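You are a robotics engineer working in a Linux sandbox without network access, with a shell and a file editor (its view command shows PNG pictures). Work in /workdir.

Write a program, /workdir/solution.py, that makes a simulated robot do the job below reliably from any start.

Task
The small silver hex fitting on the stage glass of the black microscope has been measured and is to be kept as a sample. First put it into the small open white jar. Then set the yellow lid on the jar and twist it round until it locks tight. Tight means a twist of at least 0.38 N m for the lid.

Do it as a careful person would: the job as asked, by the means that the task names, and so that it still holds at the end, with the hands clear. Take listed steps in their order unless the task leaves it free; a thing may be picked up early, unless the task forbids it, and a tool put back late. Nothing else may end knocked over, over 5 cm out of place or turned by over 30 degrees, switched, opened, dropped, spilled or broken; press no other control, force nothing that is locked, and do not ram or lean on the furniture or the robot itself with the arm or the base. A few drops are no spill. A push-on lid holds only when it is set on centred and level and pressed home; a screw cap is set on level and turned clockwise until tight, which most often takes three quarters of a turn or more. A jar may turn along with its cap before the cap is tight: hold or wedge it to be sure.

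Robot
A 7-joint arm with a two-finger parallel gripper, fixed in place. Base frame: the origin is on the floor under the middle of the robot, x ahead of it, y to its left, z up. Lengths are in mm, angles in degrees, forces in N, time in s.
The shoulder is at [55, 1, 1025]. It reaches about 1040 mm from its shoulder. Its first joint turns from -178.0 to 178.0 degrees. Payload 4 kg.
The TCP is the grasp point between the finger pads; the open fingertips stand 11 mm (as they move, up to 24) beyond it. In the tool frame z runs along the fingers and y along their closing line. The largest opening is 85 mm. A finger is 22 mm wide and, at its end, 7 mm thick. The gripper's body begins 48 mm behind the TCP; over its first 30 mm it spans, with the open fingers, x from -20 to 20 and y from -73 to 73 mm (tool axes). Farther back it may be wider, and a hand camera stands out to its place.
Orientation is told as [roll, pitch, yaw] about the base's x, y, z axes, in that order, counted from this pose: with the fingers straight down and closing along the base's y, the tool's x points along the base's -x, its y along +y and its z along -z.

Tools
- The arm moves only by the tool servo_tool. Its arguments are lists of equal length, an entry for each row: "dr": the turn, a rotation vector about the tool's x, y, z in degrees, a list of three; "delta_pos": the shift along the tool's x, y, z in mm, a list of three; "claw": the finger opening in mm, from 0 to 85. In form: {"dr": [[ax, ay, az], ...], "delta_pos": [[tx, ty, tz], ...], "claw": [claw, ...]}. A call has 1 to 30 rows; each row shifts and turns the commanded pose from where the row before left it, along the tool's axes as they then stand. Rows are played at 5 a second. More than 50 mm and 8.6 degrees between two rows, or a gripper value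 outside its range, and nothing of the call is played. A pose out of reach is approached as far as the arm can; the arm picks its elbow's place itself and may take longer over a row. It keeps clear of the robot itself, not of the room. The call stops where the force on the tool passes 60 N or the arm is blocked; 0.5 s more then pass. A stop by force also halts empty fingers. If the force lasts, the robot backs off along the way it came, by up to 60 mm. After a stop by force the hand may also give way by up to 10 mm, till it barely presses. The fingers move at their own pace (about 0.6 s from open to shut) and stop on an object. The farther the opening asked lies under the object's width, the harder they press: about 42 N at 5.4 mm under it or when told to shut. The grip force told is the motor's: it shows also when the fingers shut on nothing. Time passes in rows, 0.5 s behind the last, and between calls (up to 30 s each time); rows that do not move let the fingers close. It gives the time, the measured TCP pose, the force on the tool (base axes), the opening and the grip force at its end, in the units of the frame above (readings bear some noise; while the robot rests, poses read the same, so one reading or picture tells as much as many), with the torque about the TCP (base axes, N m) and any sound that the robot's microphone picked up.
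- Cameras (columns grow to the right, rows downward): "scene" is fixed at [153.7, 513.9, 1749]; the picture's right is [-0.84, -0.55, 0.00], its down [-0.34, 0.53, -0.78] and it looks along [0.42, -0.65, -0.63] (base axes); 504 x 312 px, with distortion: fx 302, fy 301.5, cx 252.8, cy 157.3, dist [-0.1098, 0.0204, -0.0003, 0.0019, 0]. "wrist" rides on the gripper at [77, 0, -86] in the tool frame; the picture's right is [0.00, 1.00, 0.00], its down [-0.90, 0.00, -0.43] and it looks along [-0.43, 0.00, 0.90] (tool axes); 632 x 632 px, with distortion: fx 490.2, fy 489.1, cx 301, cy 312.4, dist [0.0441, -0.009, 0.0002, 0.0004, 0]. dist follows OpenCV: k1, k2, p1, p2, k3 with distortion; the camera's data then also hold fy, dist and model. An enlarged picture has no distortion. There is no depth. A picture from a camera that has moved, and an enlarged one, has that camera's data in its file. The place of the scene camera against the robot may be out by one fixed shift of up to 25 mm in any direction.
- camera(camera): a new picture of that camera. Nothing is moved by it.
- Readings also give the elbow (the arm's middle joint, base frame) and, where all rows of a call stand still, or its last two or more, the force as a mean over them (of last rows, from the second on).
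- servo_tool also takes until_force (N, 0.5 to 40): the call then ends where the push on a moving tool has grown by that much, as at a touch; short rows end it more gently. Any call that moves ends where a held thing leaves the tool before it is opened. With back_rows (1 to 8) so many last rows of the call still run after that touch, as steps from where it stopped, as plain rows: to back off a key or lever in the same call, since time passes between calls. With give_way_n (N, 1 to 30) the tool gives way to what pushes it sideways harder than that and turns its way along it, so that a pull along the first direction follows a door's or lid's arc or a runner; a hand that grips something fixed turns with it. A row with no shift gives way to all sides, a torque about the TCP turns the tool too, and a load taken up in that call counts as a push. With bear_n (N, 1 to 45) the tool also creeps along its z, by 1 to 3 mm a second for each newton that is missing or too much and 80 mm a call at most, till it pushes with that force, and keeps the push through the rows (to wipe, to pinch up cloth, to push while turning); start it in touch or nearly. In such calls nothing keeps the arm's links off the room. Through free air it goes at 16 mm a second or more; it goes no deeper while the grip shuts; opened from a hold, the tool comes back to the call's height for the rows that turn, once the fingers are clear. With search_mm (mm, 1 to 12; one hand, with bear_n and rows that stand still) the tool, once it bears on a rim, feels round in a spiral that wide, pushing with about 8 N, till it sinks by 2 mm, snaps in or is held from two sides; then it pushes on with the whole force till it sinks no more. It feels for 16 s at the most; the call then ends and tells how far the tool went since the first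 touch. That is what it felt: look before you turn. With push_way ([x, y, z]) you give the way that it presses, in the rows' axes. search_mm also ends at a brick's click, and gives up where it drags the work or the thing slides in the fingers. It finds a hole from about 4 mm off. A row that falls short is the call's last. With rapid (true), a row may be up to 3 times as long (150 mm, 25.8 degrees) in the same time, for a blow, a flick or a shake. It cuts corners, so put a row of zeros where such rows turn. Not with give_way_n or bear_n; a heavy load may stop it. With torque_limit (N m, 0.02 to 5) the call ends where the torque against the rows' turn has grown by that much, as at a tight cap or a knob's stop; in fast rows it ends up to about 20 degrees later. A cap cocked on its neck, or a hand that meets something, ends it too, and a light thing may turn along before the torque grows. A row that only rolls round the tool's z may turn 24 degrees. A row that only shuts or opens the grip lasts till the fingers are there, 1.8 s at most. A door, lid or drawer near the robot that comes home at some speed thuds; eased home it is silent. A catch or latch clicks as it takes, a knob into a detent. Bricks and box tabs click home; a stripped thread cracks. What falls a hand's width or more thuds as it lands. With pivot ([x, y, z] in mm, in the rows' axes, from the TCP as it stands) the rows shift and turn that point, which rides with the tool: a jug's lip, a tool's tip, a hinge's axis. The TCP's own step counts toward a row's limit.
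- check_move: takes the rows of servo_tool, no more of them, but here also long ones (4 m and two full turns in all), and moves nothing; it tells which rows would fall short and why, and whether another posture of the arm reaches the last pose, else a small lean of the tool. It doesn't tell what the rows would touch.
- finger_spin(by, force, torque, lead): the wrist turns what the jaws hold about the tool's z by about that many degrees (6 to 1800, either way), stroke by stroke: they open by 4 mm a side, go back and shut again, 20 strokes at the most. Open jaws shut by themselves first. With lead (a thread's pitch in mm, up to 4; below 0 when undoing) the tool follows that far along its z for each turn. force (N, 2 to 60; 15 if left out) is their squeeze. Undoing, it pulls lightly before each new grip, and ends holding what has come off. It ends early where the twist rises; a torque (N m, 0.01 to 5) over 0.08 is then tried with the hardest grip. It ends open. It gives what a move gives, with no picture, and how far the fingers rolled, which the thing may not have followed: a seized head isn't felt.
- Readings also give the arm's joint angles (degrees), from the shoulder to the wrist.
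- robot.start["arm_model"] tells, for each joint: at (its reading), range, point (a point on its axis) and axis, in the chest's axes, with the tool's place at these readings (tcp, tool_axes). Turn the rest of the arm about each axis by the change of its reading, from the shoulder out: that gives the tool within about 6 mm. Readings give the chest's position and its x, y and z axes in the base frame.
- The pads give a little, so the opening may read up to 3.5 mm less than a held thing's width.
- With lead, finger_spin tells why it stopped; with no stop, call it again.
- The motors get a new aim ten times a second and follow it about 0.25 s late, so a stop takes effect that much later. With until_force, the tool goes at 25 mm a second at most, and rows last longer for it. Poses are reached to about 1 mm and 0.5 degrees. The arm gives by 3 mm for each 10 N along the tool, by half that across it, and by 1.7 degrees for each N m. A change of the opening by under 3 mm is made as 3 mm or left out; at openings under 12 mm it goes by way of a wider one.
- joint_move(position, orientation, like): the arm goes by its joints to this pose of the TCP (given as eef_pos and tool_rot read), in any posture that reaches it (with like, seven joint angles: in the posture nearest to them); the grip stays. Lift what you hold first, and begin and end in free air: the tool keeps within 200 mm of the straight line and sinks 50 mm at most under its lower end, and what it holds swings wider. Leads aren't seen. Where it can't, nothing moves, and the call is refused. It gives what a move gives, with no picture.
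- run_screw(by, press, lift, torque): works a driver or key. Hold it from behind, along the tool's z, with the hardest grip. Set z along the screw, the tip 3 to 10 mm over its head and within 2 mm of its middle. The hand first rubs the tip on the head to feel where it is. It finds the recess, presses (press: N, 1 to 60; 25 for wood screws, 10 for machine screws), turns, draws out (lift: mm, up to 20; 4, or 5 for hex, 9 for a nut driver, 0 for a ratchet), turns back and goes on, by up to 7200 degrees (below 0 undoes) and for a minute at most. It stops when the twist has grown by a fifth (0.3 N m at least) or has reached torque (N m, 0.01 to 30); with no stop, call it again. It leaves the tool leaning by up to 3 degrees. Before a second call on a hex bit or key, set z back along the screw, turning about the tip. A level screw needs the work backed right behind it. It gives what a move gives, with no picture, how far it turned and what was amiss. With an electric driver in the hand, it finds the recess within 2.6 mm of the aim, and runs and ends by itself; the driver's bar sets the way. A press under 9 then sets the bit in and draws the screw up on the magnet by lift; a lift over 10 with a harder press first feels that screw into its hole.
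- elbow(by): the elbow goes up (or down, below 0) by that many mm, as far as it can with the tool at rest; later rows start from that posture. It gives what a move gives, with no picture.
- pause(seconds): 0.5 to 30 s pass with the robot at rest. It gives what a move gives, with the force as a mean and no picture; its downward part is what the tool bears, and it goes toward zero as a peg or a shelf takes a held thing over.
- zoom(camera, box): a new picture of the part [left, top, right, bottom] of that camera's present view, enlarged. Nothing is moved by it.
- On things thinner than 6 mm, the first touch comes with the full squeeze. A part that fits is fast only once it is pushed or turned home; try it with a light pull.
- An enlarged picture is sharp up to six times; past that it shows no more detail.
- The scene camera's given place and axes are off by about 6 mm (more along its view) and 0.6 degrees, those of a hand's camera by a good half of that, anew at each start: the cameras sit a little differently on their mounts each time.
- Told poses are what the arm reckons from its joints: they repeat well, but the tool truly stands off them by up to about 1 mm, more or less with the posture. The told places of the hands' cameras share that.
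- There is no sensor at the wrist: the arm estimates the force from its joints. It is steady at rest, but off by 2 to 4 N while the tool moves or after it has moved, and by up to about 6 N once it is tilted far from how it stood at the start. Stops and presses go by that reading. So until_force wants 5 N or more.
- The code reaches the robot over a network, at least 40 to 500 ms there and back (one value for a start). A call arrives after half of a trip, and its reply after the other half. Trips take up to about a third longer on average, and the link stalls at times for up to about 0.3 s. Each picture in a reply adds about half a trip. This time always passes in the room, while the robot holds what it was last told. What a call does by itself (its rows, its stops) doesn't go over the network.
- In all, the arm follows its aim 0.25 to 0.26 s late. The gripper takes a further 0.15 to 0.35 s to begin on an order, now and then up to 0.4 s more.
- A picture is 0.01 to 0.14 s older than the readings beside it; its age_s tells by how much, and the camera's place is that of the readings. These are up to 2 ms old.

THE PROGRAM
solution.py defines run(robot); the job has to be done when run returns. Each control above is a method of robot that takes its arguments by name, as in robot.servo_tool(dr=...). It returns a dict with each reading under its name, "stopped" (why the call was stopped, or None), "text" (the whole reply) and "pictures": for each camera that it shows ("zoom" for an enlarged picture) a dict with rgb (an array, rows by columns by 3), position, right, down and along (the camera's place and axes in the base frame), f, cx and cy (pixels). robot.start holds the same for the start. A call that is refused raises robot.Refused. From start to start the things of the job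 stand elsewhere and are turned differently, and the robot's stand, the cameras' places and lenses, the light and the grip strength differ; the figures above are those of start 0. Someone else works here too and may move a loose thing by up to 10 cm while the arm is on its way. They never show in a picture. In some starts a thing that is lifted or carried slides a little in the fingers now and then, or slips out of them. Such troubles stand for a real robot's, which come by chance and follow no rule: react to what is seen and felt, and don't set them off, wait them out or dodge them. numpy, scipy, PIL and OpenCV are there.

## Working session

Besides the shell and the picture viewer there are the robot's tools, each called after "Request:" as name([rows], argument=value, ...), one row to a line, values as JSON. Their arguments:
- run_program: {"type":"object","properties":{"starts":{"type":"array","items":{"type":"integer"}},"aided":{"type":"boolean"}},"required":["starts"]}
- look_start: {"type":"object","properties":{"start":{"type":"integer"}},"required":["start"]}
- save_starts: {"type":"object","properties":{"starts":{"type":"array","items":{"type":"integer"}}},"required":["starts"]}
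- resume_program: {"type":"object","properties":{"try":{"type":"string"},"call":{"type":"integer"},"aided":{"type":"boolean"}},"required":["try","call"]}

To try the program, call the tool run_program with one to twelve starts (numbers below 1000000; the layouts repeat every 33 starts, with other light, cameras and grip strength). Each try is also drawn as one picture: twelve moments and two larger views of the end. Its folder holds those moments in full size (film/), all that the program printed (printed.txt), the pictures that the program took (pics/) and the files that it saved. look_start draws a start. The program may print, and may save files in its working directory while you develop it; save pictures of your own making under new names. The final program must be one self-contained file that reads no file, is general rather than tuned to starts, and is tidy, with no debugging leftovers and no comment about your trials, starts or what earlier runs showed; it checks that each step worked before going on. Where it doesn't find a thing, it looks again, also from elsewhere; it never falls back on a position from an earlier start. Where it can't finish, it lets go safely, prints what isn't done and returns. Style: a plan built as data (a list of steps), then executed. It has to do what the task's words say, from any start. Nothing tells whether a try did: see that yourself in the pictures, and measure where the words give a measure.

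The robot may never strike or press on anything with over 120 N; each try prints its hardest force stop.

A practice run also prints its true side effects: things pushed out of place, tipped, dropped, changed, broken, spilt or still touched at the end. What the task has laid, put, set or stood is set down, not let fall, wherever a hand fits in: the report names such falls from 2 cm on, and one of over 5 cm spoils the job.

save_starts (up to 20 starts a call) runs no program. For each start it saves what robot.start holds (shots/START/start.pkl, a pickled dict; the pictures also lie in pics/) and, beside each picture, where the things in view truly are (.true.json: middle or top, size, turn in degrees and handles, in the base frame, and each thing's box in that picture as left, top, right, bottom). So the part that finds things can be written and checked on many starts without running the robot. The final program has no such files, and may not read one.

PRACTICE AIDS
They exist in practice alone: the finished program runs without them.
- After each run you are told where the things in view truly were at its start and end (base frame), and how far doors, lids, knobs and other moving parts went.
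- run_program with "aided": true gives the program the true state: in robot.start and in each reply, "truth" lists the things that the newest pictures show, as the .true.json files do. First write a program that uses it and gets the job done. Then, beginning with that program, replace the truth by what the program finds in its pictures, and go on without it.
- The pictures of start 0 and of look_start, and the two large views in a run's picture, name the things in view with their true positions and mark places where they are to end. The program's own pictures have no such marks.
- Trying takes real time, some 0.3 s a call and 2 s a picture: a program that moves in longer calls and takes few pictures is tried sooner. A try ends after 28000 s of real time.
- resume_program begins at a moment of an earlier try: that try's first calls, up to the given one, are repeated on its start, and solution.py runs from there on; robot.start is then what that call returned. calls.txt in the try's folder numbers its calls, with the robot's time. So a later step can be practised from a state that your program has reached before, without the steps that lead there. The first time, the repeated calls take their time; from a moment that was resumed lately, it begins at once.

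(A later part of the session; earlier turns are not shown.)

```bash
cd /workdir && sed -n 420,800p src/d_job.py
```

```text
        """Take the jar and carry it until it hangs above the first of these places that it can be brought to, or so
        far short of that on the way toward the wall."""
        way = next(filter(None, itertools.starmap(self.jar_way, itertools.product(places, JAR_TILTS))), None)
        if way is None:
            raise Setback("there is no clear way for the jar")
        (above, behind, grasp, _), planned = way[0], self.jar
        self.arm.grip(60)
        self.go(above)
        self.spot_jar(self.look())
        self.arm.move(behind, until_force=10)
        self.spot_jar(self.look())
        self.arm.settle(shifted(grasp, self.jar - planned), until_force=10)
        self.take("jar", Pose(at(self.jar, JAR_GRIP_Z), np.eye(3)), 38, 50)
        self.carried = True
        self.arm.move(shifted(self.arm.pose, UP * LIFT))
        *poses, arrived, aligned = (hold[-1] for hold in way[1:])
        self.arm.move(*poses, *(shifted(pose, -short * self.site.axes[:, 0]) for pose in (arrived, aligned)))

    def lower_jar(self):
        touched = self.arm.feel(-UP * (LIFT + 10))
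        self.check_hold()
        if not touched:
            raise Setback("the jar did not come to stand")

    def set_jar_down(self):
        self.lower_jar()
        self.jar = at(self.thing.p, RIM_Z)
        self.release()
        self.arm.move(withdrawn(self.arm.pose, 60))
        self.spot_jar(self.look())
        self.arm.move(shifted(self.arm.pose, UP * 50))

    def move_jar(self, places):
        self.carry_jar(places)
        self.set_jar_down()

    def has_room(self):
        if self.threaded:
            return self.tight or self.site.local(self.jar)[1] < BEFORE_BASE or self.room_to_hold(self.jar) > 0.2
        back_from_edge = self.filled or self.site.local(self.jar)[0] > COUNTER_EDGE + 55
        return self.holds("jar") or back_from_edge and self.room_to_turn(self.jar) > 0.2

    def make_room(self):
        """Stand the jar where the hand can turn above it, well back from the counter's edge."""
        if self.held:
            self.put_aside()
            return
        places = [self.site.point(x, y, RIM_Z) for x in range(-190, -60, 25) for y in range(260, 420, 25)]
        others = [other for other in self.others("jar") if other[2] < CLUTTER_Z]

        def worth(place):
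            free = min([200] + [apart(point, other) for point in np.linspace(self.jar, place, 12) for other in others])
            return min(self.room_to_turn(place), (free - 55) / 60) - 0.001 * apart(place, self.jar)

        self.move_jar(sorted(places, key=worth, reverse=True)[:12:3])

    def mouth_plans(self, back, up):
        """Plans to bring what the hand holds to the jar's mouth, having seen that from so far behind and above."""
        for turn in range(-180, 180, 10):
            mouth = spun(standing(self.arm.pose, self.thing, self.jar), self.jar, turn)
            sight = drawn_back(mouth, back, up)
            overhang = max(0, COUNTER_EDGE + 70 - self.site.local(sight.p)[0])
            yield 0.003 * abs(turn) + 0.01 * overhang, [sight, shifted(mouth, UP * 30), mouth]

    def look_down_on_jar(self):
        """A picture of the jar from right above."""
        plans = []
        for turn in range(-150, 151, 15):
            pose = Pose(at(self.jar, CAP_GRIP_Z), tool(self.azimuth(self.jar) + turn))
            plans.append((0.002 * abs(turn), [drawn_back(pose, 45, 47), shifted(pose, UP * 27), pose]))
        self.arm.grip(62)
        self.go(self.best(plans, 62)[0])
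        view = self.look()
        self.spot_jar(view)
        return view

    # The fitting

    def fitting_in(self, view, near, reach):
        """The fitting's pose in a view of the stage or the counter, or None."""
        if near[2] >= GLASS_Z:
            self.refit_site(view)
        places = self.site.open_places(near, reach, view.position)
        for other in self.others("fitting"):
            places = places[np.linalg.norm(places + UP * 40 - other, axis=1) > 42]
        return pick_out_fitting(view, places)

    def locate_fitting(self):
        self.filled = "fitting" in self.last_seen and jar_is_filled(self.look_down_on_jar(), self.jar)
        if not self.filled:
            targets = self.places_to_look("fitting", FITTING_SPOTS) + list(at(self.jar, COUNTER_Z) + circle(80, 3))
            self.fitting = self.seek("fitting", self.fitting_in, targets)

    def fitting_plans(self, fitting):
        """Plans to take the fitting by one end, so that the other can be lowered into the jar."""
        if is_lying(fitting):
            axis = fitting.R[:, 2]
            for tilt in (-30, -35, -25, -40, -45):
                yield 0.01 * abs(tilt + 30), self.grasp_plan(fitting.p + axis * FITTING_GRIP, bearing(axis), tilt)
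            return
        for aside, tilt in itertools.product(range(-130, 91, 5), (45, 52, 58, 62, 66, 70, 73)):
            cost = 0.002 * abs(aside + 50) + 0.2 * (aside > 0) + 0.01 * abs(tilt - 62)
            yield cost, self.grasp_plan(fitting.p + UP * FITTING_GRIP, self.azimuth(fitting.p) + aside, tilt)

    def shifting_plans(self, fitting):
        """Plans to take the fitting anyhow by its middle; across its diagonal only as a last resort."""
        for turn, tilt, beyond in itertools.product(range(0, 360, 15), (0, 15, 30, 45, 58, 66), (14, 21)):
            askew = abs(wrap(turn, 90))
            cost = (is_lying(fitting) and askew > 15) + 0.01 * askew + 0.003 * abs(tilt - 30) + 0.02 * beyond
            yield cost, self.grasp_plan(fitting.p, bearing(fitting.R[:, 2] + fitting.R[:, 0] / 99) + turn, tilt, beyond)

    def grasp_fitting(self, plans, opening):
        hover = self.approach("fitting", self.fitting.p, plans(self.fitting), opening)[0]
        hidden = self.jar_hides(self.fitting.p, self.arm.pose)
        seen = self.fitting if hidden else find_fitting(self.look(), self.site.below(self.fitting.p), 10)
        if seen is None or seen.R[:, 2] @ self.fitting.R[:, 2] < 0.9:
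            self.lose("fitting", self.fitting.p)
            self.fitting = seen
            raise Setback("the fitting is not as it was")
        hover = min((poses[-1] for _, poses in plans(seen)),
                    key=lambda pose: np.linalg.norm(pose.p - hover.p) + np.linalg.norm(turn_between(pose.R, hover.R)))
        grasp = shifted(hover, -UP * HOVER)
        self.arm.move(withdrawn(grasp, 30), until_force=8)
        self.arm.settle(grasp, until_force=8)
        self.take("fitting", seen, 17, min(41, opening - 2))
        self.arm.move(hover)
        self.arm.move(withdrawn(self.arm.pose, 50))

    def fitting_is_handy(self):
        """Whether the fitting is held by its end, or lies so that it can be taken there."""
        if self.held:
            return self.held_by_end
        return any(self.merit(poses, 38, things=self.others("fitting")) > 0.05
                   for _, poses in self.fitting_plans(self.fitting))

    def shift_fitting(self):
        self.held_by_end = False
        if not self.held:
            self.grasp_fitting(self.shifting_plans, 50)
        self.put_aside()

    def take_fitting(self):
        self.held_by_end = True
        self.grasp_fitting(self.fitting_plans, 38)

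    def bottle_fitting(self):
        """Lower the fitting into the mouth as far as the fingers can follow, and let it go."""
        arm = self.arm
        self.go(self.best(self.mouth_plans(90, 40), 22)[0])
        self.spot_jar(self.look())
        for beyond in (1, 4, -2):
            aim = self.jar + toward(heading_of(arm.pose.R)) * beyond + UP * (FITTING_H / 2 + 16)
            arm.settle(standing(arm.pose, self.thing, aim))
            if not jar_shows(self.look(), self.jar):
                raise Setback("the jar is not under the fitting")
            met_rim = arm.feel(UP * (RIM_Z + 2 - lowest(arm.pose, 20, reach=60)))
            self.check_hold()
            if not met_rim:
                break
        else:
            arm.move(shifted(arm.pose, UP * 30))
            self.put_aside()
            raise Setback("the fitting does not go through the jar's mouth")
        self.lose("fitting", self.thing.p)
        arm.grip(self.held.gap + 12)
        self.held = None
        arm.move(shifted(arm.pose, UP * 70), step=10)
        self.filled = jar_is_filled(self.look_down_on_jar(), self.jar)

    # The lid

    def locate_lid(self):
        self.lid = self.seek("lid", find_loose_lid, self.places_to_look("lid", COUNTER_SPOTS))

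    def lid_plans(self):
        """Plans to take the lid: with the fingers straight down, or else leaning."""
        for turn, tilt in itertools.product(range(-180, 180, 15), (0, 20, 40)):
            cost = 0.002 * abs(turn) + 0.02 * tilt
            grasp = shifted(self.grasp_plan(self.lid, self.azimuth(self.lid) + turn, tilt, width=47)[1], -UP * HOVER)
            yield cost, [drawn_back(withdrawn(grasp, 75), 25), withdrawn(grasp, 35), grasp]

    def take_lid(self):
        behind, grasp = self.approach("lid", self.lid, self.lid_plans(), 62)
        seen = find_loose_lid(self.look(), self.lid, 20)
        if seen is None or apart(seen, self.lid) > 15:
            self.lose("lid", self.lid)
            raise Setback("the lid is not where it was")
        self.arm.move(shifted(behind, seen - self.lid))
        self.arm.settle(shifted(grasp, seen - self.lid), until_force=8)
        self.take("lid", Pose(seen, np.eye(3)), 43, 50)
        self.arm.move(withdrawn(self.arm.pose, 60, 5))

    def jar_comes_along(self):
        """Whether the lid in the hand is on the jar's neck: lifted and shifted, it then comes to stand as high."""
        arm = self.arm
        arm.move(shifted(arm.pose, UP * LIFT), drawn_back(arm.pose, 50, LIFT), until_force=10)
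        if not arm.feel(-UP * (LIFT + 6)):
            return False
        self.jar, self.carried = at(self.thing.p, RIM_Z), True
        return True

    def set_lid_on(self):
        arm = self.arm
        self.go(self.best(self.mouth_plans(45, 43), 48)[0])
        view = self.look()
        self.check_hold()
        self.hold(find_held_lid(view, self.thing) or self.thing)
        self.spot_jar(view)
        arm.settle(standing(arm.pose, self.thing, self.jar + UP * (LID_H / 2 + 10)))
        touched = arm.feel(-UP * 27)
        if touched and self.thing.p[2] > RIM_Z + 2:
            arm.play([arm.pose] * 3, bear_n=10, search_mm=3)
        self.check_hold()
        if not touched or self.thing.p[2] > RIM_Z + 2 and not self.jar_comes_along():
            raise Setback("the lid does not go over the jar's neck")
        self.capped, self.held = True, self.held._replace(name="jar")
        if tilt_of(arm.pose.R) > 5:
            self.release()
            arm.move(withdrawn(arm.pose, 60))

    def roll(self, degrees, **options):
        """Turn the tool clockwise about its own axis."""
        start, rows = self.arm.pose, int(abs(degrees) / 15) + 1
        return self.arm.play([Pose(start.p, start.R @ turned(UP * degrees * k / rows)) for k in range(1, rows + 1)],
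                             **options)

    def run_lid_down(self):
        """Turn the lid, stroke by stroke, until the jar turns along with it."""
        arm, total = self.arm, 0
        if not self.held:
            self.look_down_on_jar()
            if not self.capped:
                raise Setback("the lid is not on the jar")
            arm.move(Pose(at(self.jar, 1005), arm.pose.R))
        while total < THREAD:
            if not self.held:
                self.roll(-np.clip(THREAD - total - 150 - arm.joints[6], 0, 160 - arm.joints[6]))
                arm.settle(Pose(at(self.jar, CAP_GRIP_Z), tool(heading_of(arm.pose.R))), until_force=8)
                self.take("jar", Pose(self.jar, np.eye(3)), 43, 50)
            stroke = min(arm.joints[6] + 160, THREAD - total)
            self.roll(stroke, bear_n=THREAD_PUSH)
            total += stroke
            self.jar = at(arm.pose.p, RIM_Z)
            self.release()
        self.threaded, self.firm_twists = True, 0
        arm.move(shifted(arm.pose, UP * 70))

    def is_wedged(self):
        x, y, _ = self.site.local(self.jar)
        return abs(x - (BASE_FRONT - JAR_R)) < 7 and -20 < y - WEDGE_Y < 8

    def wedge_jar(self):
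        """Stand the jar against the front of the microscope's base."""
        self.carry_jar([self.site.point(BASE_FRONT - JAR_R, WEDGE_Y, RIM_Z)], short=12)
        self.lower_jar()
        self.arm.move(shifted(self.arm.pose, UP * 4))
        if not self.arm.feel(self.site.axes[:, 0] * 24):
            raise Setback("the jar does not meet the base")
        self.set_jar_down()

    @property
    def edge(self):
        """The place on the lid's edge where a push toward the base turns it."""
        return at(self.jar, CAPPED_Z) - toward(self.site.yaw - EDGE_SIDE) * LID_R

    def edge_plans(self):
        """Plans to set the tips of the shut fingers there."""
        heading = self.site.yaw - EDGE_SIDE
        for roll in range(0, 61, 10):
            R = tool(heading, EDGE_SLOPE) @ turned(UP * roll)
            middle = Pose(self.edge - R[:, 2] * FINGERTIP, R)
            first, last = (shifted(middle, toward(heading + 90) * way) for way in EDGE_WAY)
            yield 0.01 * abs(roll - 40), [withdrawn(first, 60), last, first]

    def touch_edge(self):
        """Bring the shut fingers down on the lid's edge, and again farther in or out if the height of the touch
        shows that it is off the middle of their sloping tips; tells the force on the hand before the touch."""
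        arm, touch = self.arm, self.best(self.edge_plans(), 1)[-1]
        arm.grip(0)
        for _ in range(4):
            arm.settle(shifted(touch, UP * 7), until_force=8)
            arm.rest()
            tare = arm.force
            arm.feel(-UP * 19)
            too_low = touch.p[2] - 1 - arm.pose.p[2]
            if abs(too_low) < 2:
                return tare
            touch = shifted(touch, toward(self.site.yaw - EDGE_SIDE) * 0.6 * too_low)
        raise Setback("the fingers did not meet the lid's edge")

    def twist(self, tare):
        """Press the jar by its lid's edge into the corner between the counter and the base, then drive that edge
        along; tells the greatest twist about the jar's axis."""
        arm, start, tangent = self.arm, self.arm.pose.p, toward(self.site.yaw + 90 - EDGE_SIDE)
        goal, force, twist = self.site.axes @ unit(EDGE_FORCE), np.zeros(3), 0.0
        full = self.edge_push - max(0, tare @ goal)
        for stroke in (0, 0, 0, 0, *EDGE_STROKES):
            size, left = np.linalg.norm(force), np.ptp(EDGE_WAY) - (arm.pose.p - start) @ tangent
            if left < 3 or arm.pose.p[2] < start[2] - 4:
                break
            step = (tangent * min(stroke, left) + arm.pose.R[:, 2] * GIVE * (full - size) if stroke
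                    else GIVE * (force - goal * min(full, 0.8 * size + 22)))
            if arm.play(between(arm.pose, shifted(arm.pose, step), 4, 7)):
                self.edge_push -= 1
                raise Setback("the push on the lid's edge grew too hard")
            force, contact = arm.force - tare, (self.edge + arm.pose.p + arm.pose.R[:, 2] * FINGERTIP) / 2
            twist = max(twist, np.cross(toward(bearing(contact - self.jar)), force)[2] * LID_R / 1000)
            self.probe(*(force @ self.site.axes), np.linalg.norm(arm.force), np.cross(toward(bearing(contact - self.jar)), force)[2] * LID_R / 10, EDGE_WAY[0] + (arm.pose.p - start) @ tangent, -force @ tangent * LID_R / 10, arm.pose.p[2] - start[2])
        return twist

    def probe(self, *values):
        pass

    def tighten_lid(self):
        arm = self.arm
        arm.grip(60)
        self.go(self.best(self.edge_plans(), 1)[0])
        self.spot_jar(self.look())
        if not self.is_wedged():
            raise Setback("the jar no longer stands against the base")
        twist = self.twist(self.touch_edge())
        arm.unload()
        arm.move(withdrawn(arm.pose, 60))
        arm.grip(60)
        self.spot_jar(self.look())
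        print(f"The lid bore a twist of {twist:.2f} N m.")
        self.threaded = twist > TIGHT / 2
        self.firm_twists += twist > TIGHT * 1.1

    def is_home(self):
        return apart(self.jar, self.home) < 25

    def put_jar_back(self):
        """Stand the jar where it stood, by two holds if that is under the stage."""
        if self.site.local(self.jar)[1] < BEFORE_BASE:
            steps = [self.home + self.site.axes[:, 1] * out for out in range(0, 101, 10)]
            self.move_jar([place for place in steps if self.room_to_hold(place) > 0.4] or steps[-1:])
        if not self.is_home():
            self.move_jar([self.home])


Step = namedtuple("Step", "name action done")

PLAN = [
    Step("find the microscope", Job.find_microscope, lambda job: job.site is not None),
    Step("survey the counter", Job.survey_counter, lambda job: job.calibrated),
    Step("find the jar", Job.locate_jar, lambda job: job.jar is not None),
    Step("find the lid", Job.locate_lid, lambda job: job.capped or job.lid is not None),
    Step("make room round the jar", Job.make_room, Job.has_room),
    Step("find the fitting", Job.locate_fitting, lambda job: job.filled or job.fitting is not None),
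    Step("shift the fitting to where it can be taken", Job.shift_fitting,
         lambda job: job.filled or job.fitting_is_handy()),
    Step("take the fitting", Job.take_fitting, lambda job: job.filled or job.holds("fitting")),
    Step("put the fitting into the jar", Job.bottle_fitting, lambda job: job.filled),
    Step("take the lid", Job.take_lid, lambda job: job.capped or job.holds("lid")),
    Step("set the lid on the jar", Job.set_lid_on, lambda job: job.capped),
    Step("run the lid down its thread", Job.run_lid_down, lambda job: job.threaded),
    Step("wedge the jar", Job.wedge_jar, lambda job: job.tight or job.is_wedged()),
    Step("twist the lid tight", Job.tighten_lid, lambda job: job.tight),
    Step("put the jar back", Job.put_jar_back, Job.is_home),
]


def run(robot):
    """Always take the first step whose result does not hold, so that what comes undone is done again."""
    job, attempts = Job(robot), Counter()
    while step := next((step for step in PLAN if not step.done(job)), None):
        attempts[step] += 1
        if attempts[step] > ATTEMPTS:
            job.give_up()
            print("Not done: " + "; ".join(left.name for left in PLAN[PLAN.index(step):]) + ".")
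            return
        try:
            step.action(job)
        except (Setback, robot.Refused) as setback:
            print(f"{step.name}: {setback}")
            job.recover()
    print("The fitting is in the jar and the lid is tight.")
```

```bash
cd /workdir && grep -n "" runs/099_start243/calls.txt | sed -n 85,112p | cut -c1-420; ls runs | tail -n 40 | tr '\n' ' '; ls dev; ls runs/099_start243/pics | head -60 | tr '\n' ' '
```

```text
85:85 166.9 s servo_tool
86:86 171.9 s joint_move
87:87 173.7 s joint_move
88:88 174.8 s servo_tool
89:89 174.9 s camera
90:90 179.5 s servo_tool
91:91 181.6 s joint_move
92:92 182.7 s servo_tool
93:93 182.8 s camera
94:94 185.2 s servo_tool
95:95 187.3 s servo_tool
96:96 188.6 s servo_tool
97:97 189.5 s servo_tool
98:98 190.8 s servo_tool
99:99 197.2 s servo_tool
100:100 198.9 s servo_tool
101:101 200.6 s servo_tool
102:102 206.8 s joint_move
103:103 212.7 s joint_move
104:104 213.8 s servo_tool
105:105 213.9 s camera
106:106 215.8 s servo_tool
107:107 221.3 s joint_move
108:108 222.4 s servo_tool
109:109 222.6 s camera
110:110 224.1 s servo_tool
111:111 227.3 s joint_move
112:112 228.4 s servo_tool
092_start138 092_start141 092_start144 092_start147 092_start150 092_start153 092_start156 092_start159 092_start162 092_start4321 092_start50505 092_start777777 093_start144 094_start144 095_start144 095_start177 095_start179 095_start188 095_start194 095_start210 096_start194 097_start194 098_start200 098_start205 098_start219 098_start223 098_start227 098_start229 099_start231 099_start235 099_start237 099_start240 099_start243 099_start245 099_start248 099_start251 099_start254 099_start257 099_start259 099_start263 acc.py
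acc2.py
acc3.py
base.py
cal1.py
cal2.py
cal3.py
cal4.py
cal5.py
cal6.py
cal7.py
cal8.py
cal9.py
comp.py
dbg1.py
dbg2.py
dial.py
drop.py
e1.py
e10.py
e11.py
e12.py
e13.py
e14.py
e15.py
e16.py
e17.py
e18.py
e2.py
e3.py
e4.py
e5.py
e6.py
e7.py
e8.py
e9.py
ed.py
err.py
err2.py
fd.py
fev.py
final.py
fit2.py
fov.py
fset.pkl
fset.py
fshow.py
g.sh
g1.py
glass.py
glass2.py
glass3.npy
glass3.py
glass4.py
harness.py
hf.py
hl.py
hl2.py
hl3.py
holds.py
injar.py
injar_090.png
injar_091.png
injar_092.png
injar_098.png
injar_099.png
l.sh
lay.py
lay2.py
lay3.py
lay4.py
lay5.py
lay6.py
lay7.py
lay8.py
lay9.py
layouts.pkl
lg.sh
lib.py
lp.py
lp2.py
lp3.py
lp4.py
lp5.py
lp6.py
lp7.py
m1.py
m144.png
m194.png
m2.py
m3.py
m4.py
m5.py
m6.py
m7.py
mk.sh
mock.py
mos.py
mounts.pkl
moves.py
mv.py
old_fit_glass.py
pr.sh
pv.py
r1.py
reach.py
rep.py
res.py
sites.pkl
sites2.pkl
skid.py
slide.py
slips.py
solution_v090.py
solution_v098.py
src_v1
src_v2
src_v3
src_v4
src_v5
src_v6
src_v7
src_v8
src_v9
st.py
state.py
stop.py
sum.py
t1.py
t10.py
t11.py
t12.py
t2.py
t3.py
t4.py
t5.py
t6.py
t7.py
t8.py
t9.py
tail.py
tw.py
tw2.py
v1.py
v2.py
v3.py
v4.py
v5.py
v6.py
v7.py
wy.py
x.py
x1.py
x10.py
x11.py
x12.py
x13.py
x14.py
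x2.py
x3.py
x4.py
x5.py
x6.py
x7.py
x8.py
x9.py
xs.py
xt.py
y0.py
y1.py
y2.py
y3.py
z1.py
000_scene.json 000_scene.png 000_wrist.json 000_wrist.png 005_wrist.json 005_wrist.png 009_wrist.json 009_wrist.png 013_wrist.json 013_wrist.png 017_wrist.json 017_wrist.png 021_wrist.json 021_wrist.png 025_wrist.json 025_wrist.png 029_wrist.json 029_wrist.png 032_wrist.json 032_wrist.png 036_wrist.json 036_wrist.png 040_wrist.json 040_wrist.png 044_wrist.json 044_wrist.png 047_wrist.json 047_wrist.png 051_wrist.json 051_wrist.png 055_wrist.json 055_wrist.png 059_wrist.json 059_wrist.png 064_wrist.json 064_wrist.png 069_wrist.json 069_wrist.png 073_wrist.json 073_wrist.png 084_wrist.json 084_wrist.png 091_wrist.json 091_wrist.png 099_wrist.json 099_wrist.png 1001_wrist.json 1001_wrist.png 1007_wrist.json 1007_wrist.png 1010_wrist.json 1010_wrist.png 1013_wrist.json 1013_wrist.png 1018_wrist.json 1018_wrist.png 1021_wrist.json 1021_wrist.png 1025_wrist.json 1025_wrist.png 
```

```bash
cd /workdir && cat src/c_view.py; cat dev/mock.py
```

```text
class View:
    """A picture and its camera. For the wrist camera, mount is its error in the tool frame: shift and turn."""

    def __init__(self, picture, hand=None, gap=None, mount=np.zeros(6)):
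        self.picture, self.hand, self.gap = picture, hand, gap
        self.focal = np.array([picture["f"], picture.get("fy", picture["f"])])
        self.middle = np.array([picture["cx"], picture["cy"]])
        self.lens = np.array(picture.get("dist", np.zeros(5)), float)
        self.remount(mount)
        rgb = picture["rgb"].astype(np.float32)
        self.light = np.log(rgb.mean(2) + 10)
        yellow = np.log((rgb[..., 1] + 10) / (rgb[..., 2] + 10))
        self.yellow = yellow - np.median(yellow)
        self.hidden = np.zeros(self.light.shape, np.float32)
        if hand is not None:
            for part in finger_parts(gap):
                part = np.vstack([part, part + (0, 4 * np.sign(part[0, 1]), 0)])
                outline = cv2.convexHull(self.project(hand.p + part @ hand.R.T).clip(-3000, 3000).astype(np.int32))
                cv2.fillConvexPoly(self.hidden, outline, np.nan)

    def remount(self, mount):
        self.position = np.array(self.picture["position"], float)
        self.axes = np.column_stack([self.picture[name] for name in ("right", "down", "along")])
        if self.hand is not None:
            self.position = self.position + self.hand.R @ mount[:3]
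            self.axes = turned(self.hand.R @ mount[3:]) @ self.axes

    def project(self, points):
        ray = (points - self.position) @ self.axes
        x, y = np.moveaxis(np.clip(ray[..., :2] / np.maximum(ray[..., 2:], 1e-3), -9, 9), -1, 0)
        k1, k2, p1, p2, _ = self.lens
        r2 = np.minimum(x * x + y * y, 1.6)
        gain = 1 + k1 * r2 + k2 * r2 * r2
        bent = np.stack([x * gain + 2 * p1 * x * y + p2 * (r2 + 2 * x * x),
                         y * gain + 2 * p2 * x * y + p1 * (r2 + 2 * y * y)], -1)
        return self.middle + self.focal * bent

    def on_level(self, pixels, z):
        """Where the rays of these pixels meet the level z."""
        flat = ((np.asarray(pixels, float) - self.middle) / self.focal).reshape(-1, 1, 2)
        flat = cv2.undistortPoints(flat, np.eye(3), self.lens)[:, 0]
        rays = np.column_stack([flat, np.ones(len(flat))]) @ self.axes.T
        return self.position + rays * (z - self.position[2]) / rays[:, 2:]

    def edges(self):
        """For each pixel a complex number: its size tells how sharp an edge is there, half its angle the way across."""
        down, right = np.gradient(gaussian_filter(self.light, 0.7))
        change = (right + 1j * down) ** 2
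        return gaussian_filter(change, 0.6) / (gaussian_filter(abs(change), 0.6) + 0.015 ** 2)

    def detail(self, finest, coarsest):
        """How much the light varies between these two sizes in pixels."""
        return abs(gaussian_filter(self.light, finest) - gaussian_filter(self.light, coarsest))

    def sample(self, image, points):
        """The image's values at these points of the room; NaN where they are out of sight."""
        u, v = np.moveaxis(self.project(points), -1, 0)
        return map_coordinates(image + self.hidden, [v, u], order=1, cval=np.nan)


def average(values, least=0.5):
    """The mean along the last axis of what is in sight; NaN where too little of it is."""
    seen = np.isfinite(values)
    mean = np.where(seen, values, 0).sum(-1) / np.maximum(seen.sum(-1), 1)
    return np.where(seen.mean(-1) >= least, mean, np.nan)


def search(score, centre, spans, steps, refinements=0):
    """The best place on a grid, then on ever finer ones round it, and its score."""
    steps = np.array(steps, float)
    for _ in range(refinements + 1):
        places = grid(centre, spans, steps).reshape(-1, len(steps))
        scores = np.concatenate([score(places[k:k + 4000]) for k in range(0, len(places), 4000)])
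        scores = np.nan_to_num(scores, nan=-9.0)
        centre, spans, steps = places[scores.argmax()], steps, steps / 3
    return centre, float(scores.max())


def peaks(places, scores, count, spacing):
    """So many of the best places, apart from each other; those without a score above 0 are left out."""
    scores = np.nan_to_num(scores)
    for _ in range(count):
        if np.any(scores > 0):
            place = places[scores.argmax()]
            scores = scores * (np.linalg.norm(places - place, axis=1) > spacing)
            yield place


def placed(shape, places):
    """Copies of a shape's points at places (x, y) or (x, y, yaw)."""
    yaw = np.radians(places[:, 2:3]) if places.shape[1] > 2 else np.zeros((len(places), 1))
    c, s, (x, y, z) = np.cos(yaw), np.sin(yaw), shape.T
    return np.stack([places[:, :1] + c * x - s * y, places[:, 1:2] + s * x + c * y, z + 0 * c], -1)


def square(half, z, count):
    along = np.linspace(-0.85, 0.85, count) * GLASS_HALF
    return np.array([p for a in along for side in (-half, half) for p in ((a, side, z), (side, a, z))])


def fit_glass(view, near, reach, turn):
    """The place (x, y, yaw) about this one where the edges of the stage glass show best, or None. To a camera
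    that sits askew, the glass seems a little larger or smaller than it is."""
    def edges(half, width):
        def score(places):
            inside, outside = (view.sample(view.light, placed(square(half + out, GLASS_Z, 12), places))
                               for out in (-width, width))
            return average(np.clip(inside - outside, -0.6, 0.6), 0.8)
        return score

    rough, _ = search(edges(GLASS_HALF, 8), near, (reach, reach, turn), (4, 4, 3))
    fits = []
    for half in GLASS_HALF + np.arange(-6, 7, 1.5):
        place, sharpness = search(edges(half, 2.5), rough, (8, 8, 4), (1.6, 1.6, 1), 1)
        fits.append((sharpness, *search(edges(half, 0.8), place, (2.4, 2.4, 1.5), (0.8, 0.8, 0.5))))
    sharpness, place, _ = max(fits, key=lambda fit: fit[0] + fit[2])
    view.debug = (sharpness,)
    return place if sharpness > 0.42 else None


def find_glass(view, shoulder):
    """The microscope's frame, from the light square of glass on the black stage; or None."""
    pane = at_level(grid((0, 0), (55, 55), (27.5, 27.5)), GLASS_Z)
    wings = at_level(grid((0, 0), (100, 195), (20, 15)), GLASS_Z)
    wings = wings[abs(wings[:, 1]) > 125]

    def light(shape, places):
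        return view.sample(view.light, placed(shape, places))

    def contrast(places):
        glass, black = light(pane, places), light(square(97, GLASS_Z, 6), places)
        spread = sum(average(abs(part - average(part)[:, None])) for part in (glass, black))
        return average(glass, 0.7) - average(black, 0.7) - 1.5 * spread

    place, score = search(contrast, (*shoulder[:2], 0), (1000, 1000, 45), (20, 20, 15))
    place = fit_glass(view, place, 28, 45) if score > 0.12 else None
    if place is None:
        return None
    ahead = bearing(at(place, 0) - shoulder)
    ways = np.array([(*place[:2], ahead + wrap(place[2] + turn - ahead, 180)) for turn in (0, 90)])
    tone = np.nanmedian(light(square(97, GLASS_Z, 6), ways))
    unlike_stage = np.nan_to_num(average(np.minimum(abs(light(wings, ways) - tone), 0.7), 0.2), nan=0.3)
    way = ways[np.argmin(unlike_stage + 0.004 * abs(ways[:, 2] - ahead))]
    return Site(way[:2], way[2])


def find_jar(view, near, reach):
    """The middle of the open jar's rim, from the white rim, the dark mouth and the orange band; or None."""
    facing = bearing(view.position - near)
    front = circle(1.0, 24)[np.cos(np.radians(np.arange(24) * 15 - facing)) > 0.2]

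    def ring(image, radius, places, count=24):
        return view.sample(image, placed(circle(radius, count) + UP * RIM_Z, places))

    def looks(places):
        mouth = average(ring(view.light, 19.5, places)) - average(ring(view.light, 11, places, 8))
        band = average(view.sample(view.yellow, placed(front * 22.5 + UP * (RIM_Z - 14), places)))
        band = band - average(ring(view.yellow, 16, places, 8))
        return np.minimum(mouth, 2.5 * band)

    def rim(places):
        top = ring(view.light, 19.5, places, 60)
        return average(np.clip(2 * top - ring(view.light, 17.3, places, 60) - ring(view.light, 21.7, places, 60),
                               -0.8, 0.8), 0.3)

    places = grid(near[:2], (reach, reach), (2.5, 2.5)).reshape(-1, 2)
    fits = [search(rim, place, (5, 5), (0.8, 0.8), 2) for place in peaks(places, looks(places), 5, 10)]
    place, sharpness = max(fits, key=lambda fit: fit[1], default=(None, 0))
    view.debug = (sharpness,)
    return at(place, RIM_Z) if sharpness > 0.5 else None


def lid_outline(view, middles, axis, width):
    """How sharply yellow ends at the outline of a lid with this axis, for each of these middles."""
    across = unit(np.cross(axis, view.axes[:, 0]))
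    out = circle(1.0, 48) @ np.array([across, np.cross(axis, across), axis])
    facing = out @ (view.position - middles.mean(0)) > LID_R
    bottom, top = LID_R * out - LID_H / 2 * axis, (LID_R - 1) * out + LID_H / 2 * axis
    edge = middles[:, None] + np.where(facing[:, None], bottom, top)
    inside, outside = (view.sample(view.yellow, edge + out * d) for d in (-width, width))
    return average(np.clip(inside - outside, -0.7, 0.7), 0.35)


def find_lid(view, near, reach, top):
    """The middle of the lid, lying level with its top at this height; or None."""
    def disc(places):
        inside = view.sample(view.yellow, placed(np.vstack([circle(17, 8), circle(7, 3)]) + UP * top, places))
        return average(np.minimum(inside, 0.8), 0.7)

    def outline(width):
        return lambda places: lid_outline(view, at_level(places, top - LID_H / 2), UP, width)

    place, yellow = search(disc, near[:2], (reach, reach), (5, 5))
    place, _ = search(outline(4), place, (20, 20), (2, 2))
    place, sharpness = search(outline(1.2), place, (4, 4), (0.8, 0.8), 2)
    view.debug = (yellow, sharpness)
    return at(place, top - LID_H / 2) if yellow > 0.5 and sharpness > 0.3 else None


def fitting_edges(sight):
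    """Points on the edges of an upright fitting that are seen from this direction, and the ways along the edges."""
    corners, side = circle(HEX_R, 6), unit(np.cross(UP, sight) + 1e-6) * STUB_R
    lines = [(corners[k - 1] + z * UP, corners[k] + z * UP) for k in range(6) for z in (0, HEX_H)]
    lines += [(corner, corner + HEX_H * UP) for corner in corners]
    lines += [(s * side + z * UP, s * side + (z + 9) * UP) for s in (-1, 1) for z in (HEX_H, HEX_H + 9)]
    points = [a + (b - a) * t for a, b in lines for t in (0.2, 0.4, 0.6, 0.8)]
    along = [b - a for a, b in lines for _ in range(4)]
    for radius, z, count in ((STUB_R - 0.3, FITTING_H, 24), (BORE_R, FITTING_H, 12), (STUB_R, HEX_H, 20)):
        points += list(circle(radius, count) + z * UP)
        along += list(np.cross(UP, circle(1, count)))
    ray = np.array(points)[:, None] + np.arange(1, 36)[:, None] * sight
    flats = (ray @ (circle(1, 12)[1::2]).T).max(-1)
    radius, z = np.hypot(ray[..., 0], ray[..., 1]), ray[..., 2]
    solid = (z > 0.2) & ((flats < 12.7) & (z < HEX_H - 0.2) | (radius < STUB_R - 0.5) & (z < FITTING_H - 0.2))
    return np.array(points)[~solid.any(1)], np.array(along)[~solid.any(1)]


def fitting_faces(sight):
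    """Points on the flat faces of an upright fitting that are turned toward this direction."""
    faces = [(UP, circle(7.3, 12) + FITTING_H * UP), (-UP, np.vstack([circle(9, 12), circle(4, 6)]))]
    faces += [(out, [13 * out + aside * np.cross(UP, out) + z * UP for aside in (-3, 0, 3) for z in (4, 7)])
              for out in circle(1, 12)[1::2]]
    return np.vstack([points for out, points in faces if out @ sight > 0.35])


def fit_fitting(view, tilt, heading, near, reach, step, refinements=0):
    """The best score and pose of a fitting that rests so near this place: the picture has edges along its edges,
    and none on its faces."""
    axes, z = turned(UP * heading) @ turned((0, tilt, 0)) @ turned(UP * 30), near[2] + RESTS[tilt]
    middle = at(near, z)
    sight = unit(view.position - middle) @ axes
    (points, along), faces = fitting_edges(sight), fitting_faces(sight)
    points, faces = ((part - UP * FITTING_H / 2) @ axes.T for part in (points, faces))
    runs = view.project(middle + points + 0.1 * along @ axes.T) - view.project(middle + points)
    expected = -np.exp(2j * np.arctan2(runs[:, 1], runs[:, 0]))

    def likeness(places):
        on_edges, on_faces = (view.sample(view.edges, at_level(places, z)[:, None] + part) for part in (points, faces))
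        return np.nan_to_num((on_edges / expected).real).mean(1) - 0.3 * np.nan_to_num(abs(on_faces), nan=0.5).mean(1)

    place, score = search(likeness, near[:2], (reach, reach), (step, step), refinements)
    return score, Pose(at(place, z), axes)


def match_fitting(view, near, reach):
    """The best score and pose of the fitting's middle, as it stands or lies on the level of near."""
    ways = [(tilt, heading) for tilt in RESTS for heading in range(0, 360 if tilt % 180 else 60, 20)]
    rough = [(*fit_fitting(view, *way, near, reach, 2.0), *way) for way in ways]
    return max((fit_fitting(view, tilt, heading + turn, at(pose.p, near[2]), 2.4, 0.8, 1)
                for _, pose, tilt, heading in sorted(rough, key=lambda fit: -fit[0])[:3] for turn in (-8, -4, 0, 4, 8)),
               key=lambda fit: fit[0])


def find_fitting(view, near, reach):
    """The fitting's pose in a near view, or None."""
    score, pose = match_fitting(view, near, reach)
    view.debug = (score, angle(pose.R[2, 2]))
    return pose if score > 0.33 else None


def pick_out_fitting(view, places):
    """The fitting's pose at one of these many places, trying those with the finest detail first; or None."""
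    promise = view.sample(gaussian_filter(view.detail(0.8, 1.6), 6), places + UP * FITTING_H / 2)
    colour, best = np.ptp(np.log(view.picture["rgb"] + 10.0), axis=2), (0.35, None)
    for place in peaks(places, promise, 14, 16):
        score, pose = match_fitting(view, place, 14)
        if score > best[0] and average(view.sample(colour, pose.p + circle(8) @ view.axes.T)) < 0.28:
            best = score, pose
        if best[0] > 0.45:
            break
    view.debug = (best[0],)
    return best[1]


def find_held_lid(view, expected):
    """The pose of the lid's middle between the fingers, where it may have slid or swung; or None."""
    plane, fits = view.hand.R[:, [0, 2]].T, []
    for swing in range(-24, 25, 2):
        axes = turned(view.hand.R[:, 1] * swing) @ expected.R

        def outline(width):
            return lambda shifts: lid_outline(view, expected.p + shifts @ plane, axes[:, 2], width)

        shift, _ = search(outline(1.5), (0, 0), (12, 12), (1, 1))
        shift, score = search(outline(0.6), shift, (2, 2), (0.4, 0.4))
        fits.append((score - 0.01 * abs(swing) - 0.01 * np.linalg.norm(shift),
                     Pose(expected.p + shift @ plane, axes)))
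    score, pose = max(fits, key=lambda fit: fit[0])
    view.debug = (score,)
    return pose if score > 0.2 else None


def jar_shows(view, rim):
    """Whether the jar's orange band shows where it would be with its rim there."""
    front = np.array([toward(bearing(view.position - rim) + a) for a in range(-40, 41, 5)])
    band = max(average(view.sample(view.yellow, rim + front * 22.5 - UP * drop), 0.2) for drop in range(10, 19))
    view.debug = (band,)
    return band > 0.3


def jar_is_filled(view, rim):
    """Whether something shows through the jar's mouth, against its plain floor."""
    floor = at_level(grid(rim[:2], (20, 20), (1, 1)), COUNTER_Z + 4)
    mouth = floor + (view.position - floor) * (RIM_Z - floor[0, 2]) / (view.position[2] - floor[0, 2])
    seen = (np.hypot(*(floor - rim)[:, :2].T) < 19) & (np.hypot(*(mouth - rim)[:, :2].T) < MOUTH_R - 4)
    edges = np.nanpercentile(view.sample(view.detail(1.5, 4), floor[seen]), 95)
    view.debug = (edges,)
    return bool(edges > 0.07)


def fingertip_pixels(views):
    """The tips of the open fingers, which show alike in all views: their places in the tool frame, and pixels."""
    view, light = views[0], np.mean([view.light for view in views], axis=0)
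    hand, half = view.hand, view.gap / 2 - 0.3
    edges = np.array([((9.5, half + y, 10), (1, 0, 1)) for y in (1, 1.5, 2, 3.5, 5)]
                     + [((x, half, 11), (0, -1, 0)) for x in range(-6, 7, 3)]
                     + [((-10.7, half, z), (0, -1, 0)) for z in range(-14, 3, 4)]
                     + [((10.7, half + 1.6, z), (0, 1, 0)) for z in range(-14, 3, 4)])
    points, to_light = np.moveaxis(np.vstack([edges, edges * (1, -1, 1)]), 1, 0)

    def pixels(points, errors):
        """Each row of errors is a shift of the fingers and their turn about the tool's z."""
        skew = np.radians(errors[:, None, 3:]) * np.cross(UP, points)
        return view.project(hand.p + (points + errors[:, None, :3] + skew) @ hand.R.T)

    def contrast(width):
        def score(errors):
            bright, dark = (map_coordinates(light, pixels(points + d * to_light, errors).T[::-1], order=1)
                            for d in (width, -width))
            return np.clip(bright - dark, -0.9, 0.9).mean(0)
        return score

    error, _ = search(contrast(0.9), np.zeros(4), (14, 14, 18, 0), (1, 1, 1, 1))
    error, _ = search(contrast(0.3), error, (2, 1.2, 2.4, 2), (0.4, 0.3, 0.4, 0.4), 2)
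    tips = np.array([(0, -half, 10), (0, half, 10)])
    view.debug = (*error, _)
    return tips, pixels(tips, error[None])[0]


def mount_error(views, centre):
    """The wrist camera's error on its mount, from the fingertips and from how the counter's grain shifts
    between the views; or None."""
    spots = grid(centre[:2], (200, 200), (1, 1))
    ground = at_level(spots, COUNTER_Z).reshape(*spots.shape[:2], 3)
    maps = [view.sample(view.light - gaussian_filter(view.light, 12), ground) for view in views]
    pairs = []
    for (i, first), (j, second) in itertools.combinations(enumerate(maps), 2):
        ours, theirs = [], []
        for r, c in itertools.product(range(32, 370, 24), repeat=2):
            patch, field = first[r - 16:r + 17, c - 16:c + 17], second[r - 30:r + 31, c - 30:c + 31]
            if np.isnan(patch).any() or np.isnan(field).any():
                continue
            match = cv2.matchTemplate(field, patch, cv2.TM_CCOEFF_NORMED)
            a, b = np.unravel_index(match.argmax(), match.shape)
            if match[a, b] > 0.7 and 0 < a < 28 and 0 < b < 28:
                shift = [(lo - hi) / (2 * (lo + hi - 2 * peak)) for lo, peak, hi in
                         (match[a - 1:a + 2, b], match[a, b - 1:b + 2])]
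                ours.append(ground[r, c])
                theirs.append(ground[r, c] + (a - 14 + shift[0], b - 14 + shift[1], 0))
        if len(ours) >= 8:
            pairs.append((views[i], views[i].project(np.array(ours)), views[j], views[j].project(np.array(theirs))))

    def misfit(errors):
        """The errors are those of the mount and, last, of the counter's height as the arm reckons it."""
        for view in views:
            view.remount(errors[:6])
        z = COUNTER_Z + errors[6]
        gaps = np.concatenate([(a.on_level(u, z) - b.on_level(v, z))[:, :2].ravel() for a, u, b, v in pairs])
        fingers = 5 * np.mean([view.project(view.hand.p + tips @ view.hand.R.T) - pixels for view in views], 0).ravel()
        return np.concatenate([np.tanh(gaps / 3) * 3 * np.sqrt(1600 / len(gaps)), fingers,
                               errors * (0.5, 0.5, 0.5, 4, 4, 4, 2)])

    if len(pairs) < 3:
        return None
    tips, pixels = fingertip_pixels(views)
    fit = least_squares(misfit, np.zeros(7), x_scale=(1, 1, 1, 0.2, 0.2, 0.2, 1))
    views[0].debug = (len(pairs), len(fit.fun), np.median(abs(fit.fun)), *fit.fun[-11:-7] / 5, fit.x[6])
    return fit.x[:6] if np.median(abs(misfit(fit.x))) < 1.0 else None
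# mock.py [starts] [seed]: the plan on a kinematic stand-in; tells setbacks and the least clearances
exec(open('/workdir/dev/lib.py').read())
import io,traceback
from multiprocessing import Pool
SITES=pickle.load(open('/workdir/dev/sites2.pkl','rb'))
LAY=pickle.load(open('/workdir/dev/layouts.pkl','rb'))
GRAY=np.full((632,632,3),100,np.uint8)
class Refused(Exception): pass
class World:
    Refused=Refused
    def __init__(w,s,seed):
        w.start=dict(pickle.load(open(f'/workdir/shots/{s}/start.pkl','rb'))); w.K=Kinematics(w.start)
        w.site=Site(*SITES[s]); w.rng=np.random.default_rng(seed*100+s); w.seed=seed
        w.th={'jar':Pose(at(LAY[s]['jar'],RIM_Z),np.eye(3)),'lid':Pose(at(LAY[s]['lid'],COUNTER_Z+7.5),np.eye(3)),'fitting':Pose(at(LAY[s]['fit'],GLASS_Z+15),np.eye(3))}
        w.home=w.th['jar'].p; w.filled=w.capped=False; w.held=None; w.gap=85.; w.q=np.array(w.start['joint angles'],float); w.pose=w.K.pose(w.q)
        w.low=(999,''); w.link=(999,''); w.short=[]; w.n=0; w.moved=None; w.first=True
        w.event=w.rng.integers(25,130) if 0<seed<100 else -1; w.drop=seed>=100
    def reaches(w,pose):
        q=w.K.posture(pose); return q[3]>12 and np.all(q>w.K.limits[:,0])and np.all(q<w.K.limits[:,1])
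    def where(w): return next(f.name for f in traceback.extract_stack()[::-1] if f.name in vars(Job) and f.name!='grasp_fitting')
    def visit(w,pose,q=None,free=False):
        if w.held: w.th[w.held]=moved_with(pose,w.pose,w.th[w.held])
        w.pose=pose; w.q=w.K.posture(pose) if q is None else q
        if w.first: return
        c=w.site.clearance([pose],max(1,round(w.gap/5)*5),COUNTER_Z-6).min()
        if c<w.low[0]: w.low=(round(c),w.where())
        P=w.K.links(w.q); c=w.site.distance(P).min()-65; P=P[5:]
        over=w.site.local(P)[:,0]>COUNTER_EDGE-60
        if over.any(): c=min(c,(P[over,2]-65-CLUTTER_Z).min()+30)
        if c<w.link[0]: w.link=(round(c),w.where())
        if not w.reaches(pose) and w.where() not in w.short: w.short.append(w.where())
    def reply(w,stopped=None):
        w.n+=1
        if w.n>=w.event>0 and not w.moved: w.shove()
        return {'eef_pos':w.pose.p.tolist(),'tool_rot':Rotation.from_matrix(w.pose.R@TOOL_AT_ZERO).as_euler('xyz',degrees=True).tolist(),'joint angles':w.q.tolist(),'wrist_force':[0,0,0],'ft_torque':[0,0,0],'finger_gap':w.gap,'stopped':stopped}
    def shove(w):
        name=w.rng.choice(['jar','jar','lid','fitting'])
        if name==w.held or name=='lid' and w.capped or name=='fitting' and w.filled or np.linalg.norm(w.th[name].p-w.pose.p)<130: return
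        p=w.th[name].p+toward(w.rng.uniform(0,360))*w.rng.uniform(40,100); x,y,z=w.site.local(p)
        if name=='fitting':
            if z>1000 and (abs(x)>100 or abs(y)>190): return
        elif x<COUNTER_EDGE+30 or x>60 or y>480 or w.site.distance(at(p,950))<30 or any(apart(p,t.p)<60 for k,t in w.th.items() if k!=name and k!='fitting' and not w.capped): return
        w.th[name]=Pose(p,w.th[name].R); w.moved=f'{name}->{x:.0f},{y:.0f}'
        if name=='jar': w.home=None
    def blocked(w,pose):
        if not w.held: return w.gap<5 and w.capped and (pose.p+pose.R[:,2]*FINGERTIP)[2]<CAPPED_Z-1.5
        t=moved_with(pose,w.pose,w.th[w.held]).p
        if w.held=='jar': x,y,_=w.site.local(t); return t[2]<RIM_Z-.5 or y<170 and x>BASE_FRONT-JAR_R+.5
        if w.held=='lid': return t[2]<(970 if apart(t,w.th['jar'].p)<5 else COUNTER_Z+7)
        return t[2]<w.site.below(t)[2]+(12 if is_lying(w.th['fitting']) else 15)
    def servo_tool(w,dr,delta_pos,claw,until_force=None,**kw):
        for r,d in zip(dr,delta_pos):
            assert np.linalg.norm(d)<=50 and (np.linalg.norm(r)<=8.6 or np.linalg.norm(r[:2])<.1 and abs(r[2])<=24)
            pose=Pose(w.pose.p+w.pose.R@d,w.pose.R@turned(r))
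            if until_force and w.blocked(pose): return w.reply('touch')
            w.visit(pose)
            if w.drop and w.held=='fitting' and w.where()=='bottle_fitting' and w.rng.random()<.12:
                w.drop=False; t=w.th['fitting'].p
                for _ in range(200):
                    p=w.site.below(t+at(w.rng.normal(0,40,2),0)); x,y,z=w.site.local(p)
                    if w.seed>=200: p=at(w.th['jar'].p+toward(w.rng.uniform(0,360))*w.rng.uniform(42,62),COUNTER_Z); x,y,z=w.site.local(p)
                    if x>COUNTER_EDGE+15 and w.site.distance(p+UP*16)>15 and min(apart(p,w.th[k].p) for k in ('jar','lid'))>41: break
                tilt=w.rng.choice([0,99,99,99,180]); w.th['fitting']=Pose(p+UP*RESTS[tilt],turned(UP*w.rng.uniform(0,360))@turned((0,tilt,0))@turned(UP*30))
                w.held=None; w.gap=0; w.moved=f'drop {x:.0f},{y:.0f},{z:.0f} t{tilt} h{wrap(bearing(w.th["fitting"].R[:,2])-w.site.yaw):.0f}'
                return w.reply('left the tool')
        c=claw[-1]
        if w.held and c>w.gap:
            t=w.th[w.held].p
            if w.held=='fitting' and apart(t,w.th['jar'].p)<5: w.filled=True
            if w.held=='fitting' and not w.filled: f=w.th['fitting']; tl=min(RESTS,key=lambda k:abs(k-angle(f.R[2,2]))); w.th['fitting']=Pose(w.site.below(t)+UP*RESTS[tl],turned(UP*bearing(f.R[:,2]+f.R[:,0]/99))@turned((0,tl,0))@turned(UP*30))
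            if w.held=='lid' and apart(t,w.th['jar'].p)<5: w.capped=True
            if w.held=='jar': w.th['jar']=Pose(at(t,RIM_Z),np.eye(3))
            w.held=None
        if not w.held:
            old,w.gap=w.gap,c
            for name,width,off in (('jar',47 if w.capped else 41,0),('lid',47,0),('fitting',20,6)):
                if name=='lid' and w.capped or name=='fitting' and w.filled: continue
                if c<width<old and np.linalg.norm(w.th[name].p+w.th[name].R[:,2]*off-w.pose.p-w.pose.R[:,2]*15)<(22 if off else 9): w.held,w.gap=name,width
        return w.reply()
    def joint_move(w,position,orientation,like):
        if np.linalg.norm(w.K.links(np.array(like))[:,:2]-MAST,axis=1).min()<112: raise Refused('mast')
        for q in np.linspace(w.q,like,15): w.visit(w.K.pose(q),q)
        w.visit(Pose(np.array(position),Rotation.from_euler('xyz',orientation,degrees=True).as_matrix()@TOOL_AT_ZERO)); w.first=False
        return w.reply()
    def check_move(w,dr,delta_pos,claw):
        pose=w.pose
        for r,d in zip(dr,delta_pos):
            pose=Pose(pose.p+pose.R@d,pose.R@turned(r))
            if not w.K.reaches(pose): return {'would fall short':1}
        return {}
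    def camera(w,camera):
        R=w.pose.R; a=R@unit(CAMERA_AIM)
        return {'pictures':{'wrist':dict(rgb=GRAY,position=w.pose.p+R@CAMERA,right=R[:,1],down=np.cross(a,R[:,1]),along=a,f=490,cx=301,cy=312)}}
    def sees(w,view,p,r,least=.5):
        P=p+circle(r,12); ok=np.isfinite(view.sample(view.light,P))&((P-view.position)@view.axes[:,2]>0)
        ok&=(w.site.distance(np.linspace(P+UP*3,view.position,40)).min(0)>0)
        if r==5:
            Q=np.linspace(p+circle(14,12),view.position,60); d=np.linalg.norm((Q-w.th['jar'].p)[...,:2],axis=-1)
            if (((d<JAR_R)&(Q[...,2]<RIM_Z-18))|((d<21)&(Q[...,2]<RIM_Z))).any(0).mean()>.15: return False
        return ok.mean()>=least
def one(a):
    s,seed=a; w=World(s,seed); G=globals()
    def near(p,q,reach): return np.abs(p-q)[:2].max()<reach+4
    G['find_glass']=lambda v,sh: w.site if w.sees(v,at(w.site.origin,GLASS_Z),75,.8) else None
    G['fit_glass']=lambda *a: None
    G['mount_error']=lambda vs,c: np.zeros(6) if len(vs)>2 else None
    G['find_jar']=lambda v,n,r: w.th['jar'].p if not w.capped and near(w.th['jar'].p,n,r) and w.sees(v,w.th['jar'].p,20,.4) else None
    def lid(v,n,r,top):
        p=at(w.th['jar'].p,CAPPED_Z-7.5) if w.capped else w.th['lid'].p
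        return p if abs(p[2]+7.5-top)<5 and near(p,n,r) and w.sees(v,p,20) else None
    G['find_lid']=lid
    G['find_fitting']=lambda v,n,r,*a: w.th['fitting'] if not w.filled and abs(w.th['fitting'].p[2]-15-n[2])<5 and near(w.th['fitting'].p,n,r) and w.sees(v,w.th['fitting'].p+UP*5,5) else None
    G['pick_out_fitting']=lambda v,P: w.th['fitting'] if len(P) and not w.filled and np.linalg.norm(P+UP*14-w.th['fitting'].p,axis=1).min()<12 and w.sees(v,w.th['fitting'].p+UP*5,5) else None
    G['find_held_lid']=lambda v,e: e
    G['jar_shows']=lambda v,rim: apart(rim,w.th['jar'].p)<5
    G['jar_is_filled']=lambda v,rim: w.filled
    Job.twist=lambda j,t: .5
    out=io.StringIO(); t=time.process_time()
    with contextlib.redirect_stdout(out):
        try: run(w)
        except Exception: traceback.print_exc(file=out)
    L=[l for l in out.getvalue().split('\n') if l and not l.startswith('The lid bore')]; ok=L[-1].startswith('The fitting is in')
    off=0 if w.home is None else apart(w.home,w.th['jar'].p)
    c=Counter(L[:-1] if ok else L)
    bad=not ok or len(L)>1+2*bool(w.moved) or off>45 or w.low[0]<3 or w.link[0]<10 or bool(w.short)
    return bad,f"{s}/{seed} {'ok' if ok else 'FAIL'} n{w.n} {time.process_time()-t:.0f}s off{off:.0f} hand{w.low} link{w.link} {w.short or ''} {w.moved or ''} "+' | '.join(f'{v}x {k[:110]}' for k,v in c.items())
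if __name__=='__main__':
    S=eval(sys.argv[1]) if len(sys.argv)>1 else range(33); seeds=eval(sys.argv[2]) if len(sys.argv)>2 else [0]
    with Pool() as p: R=p.map(one,[(s,k) for k in seeds for s in S],1)
    for l in [l for bad,l in R if bad or len(sys.argv)>3][:14]: print(l[:330])
    print(sum(b for b,_ in R),'bad of',len(R))
```

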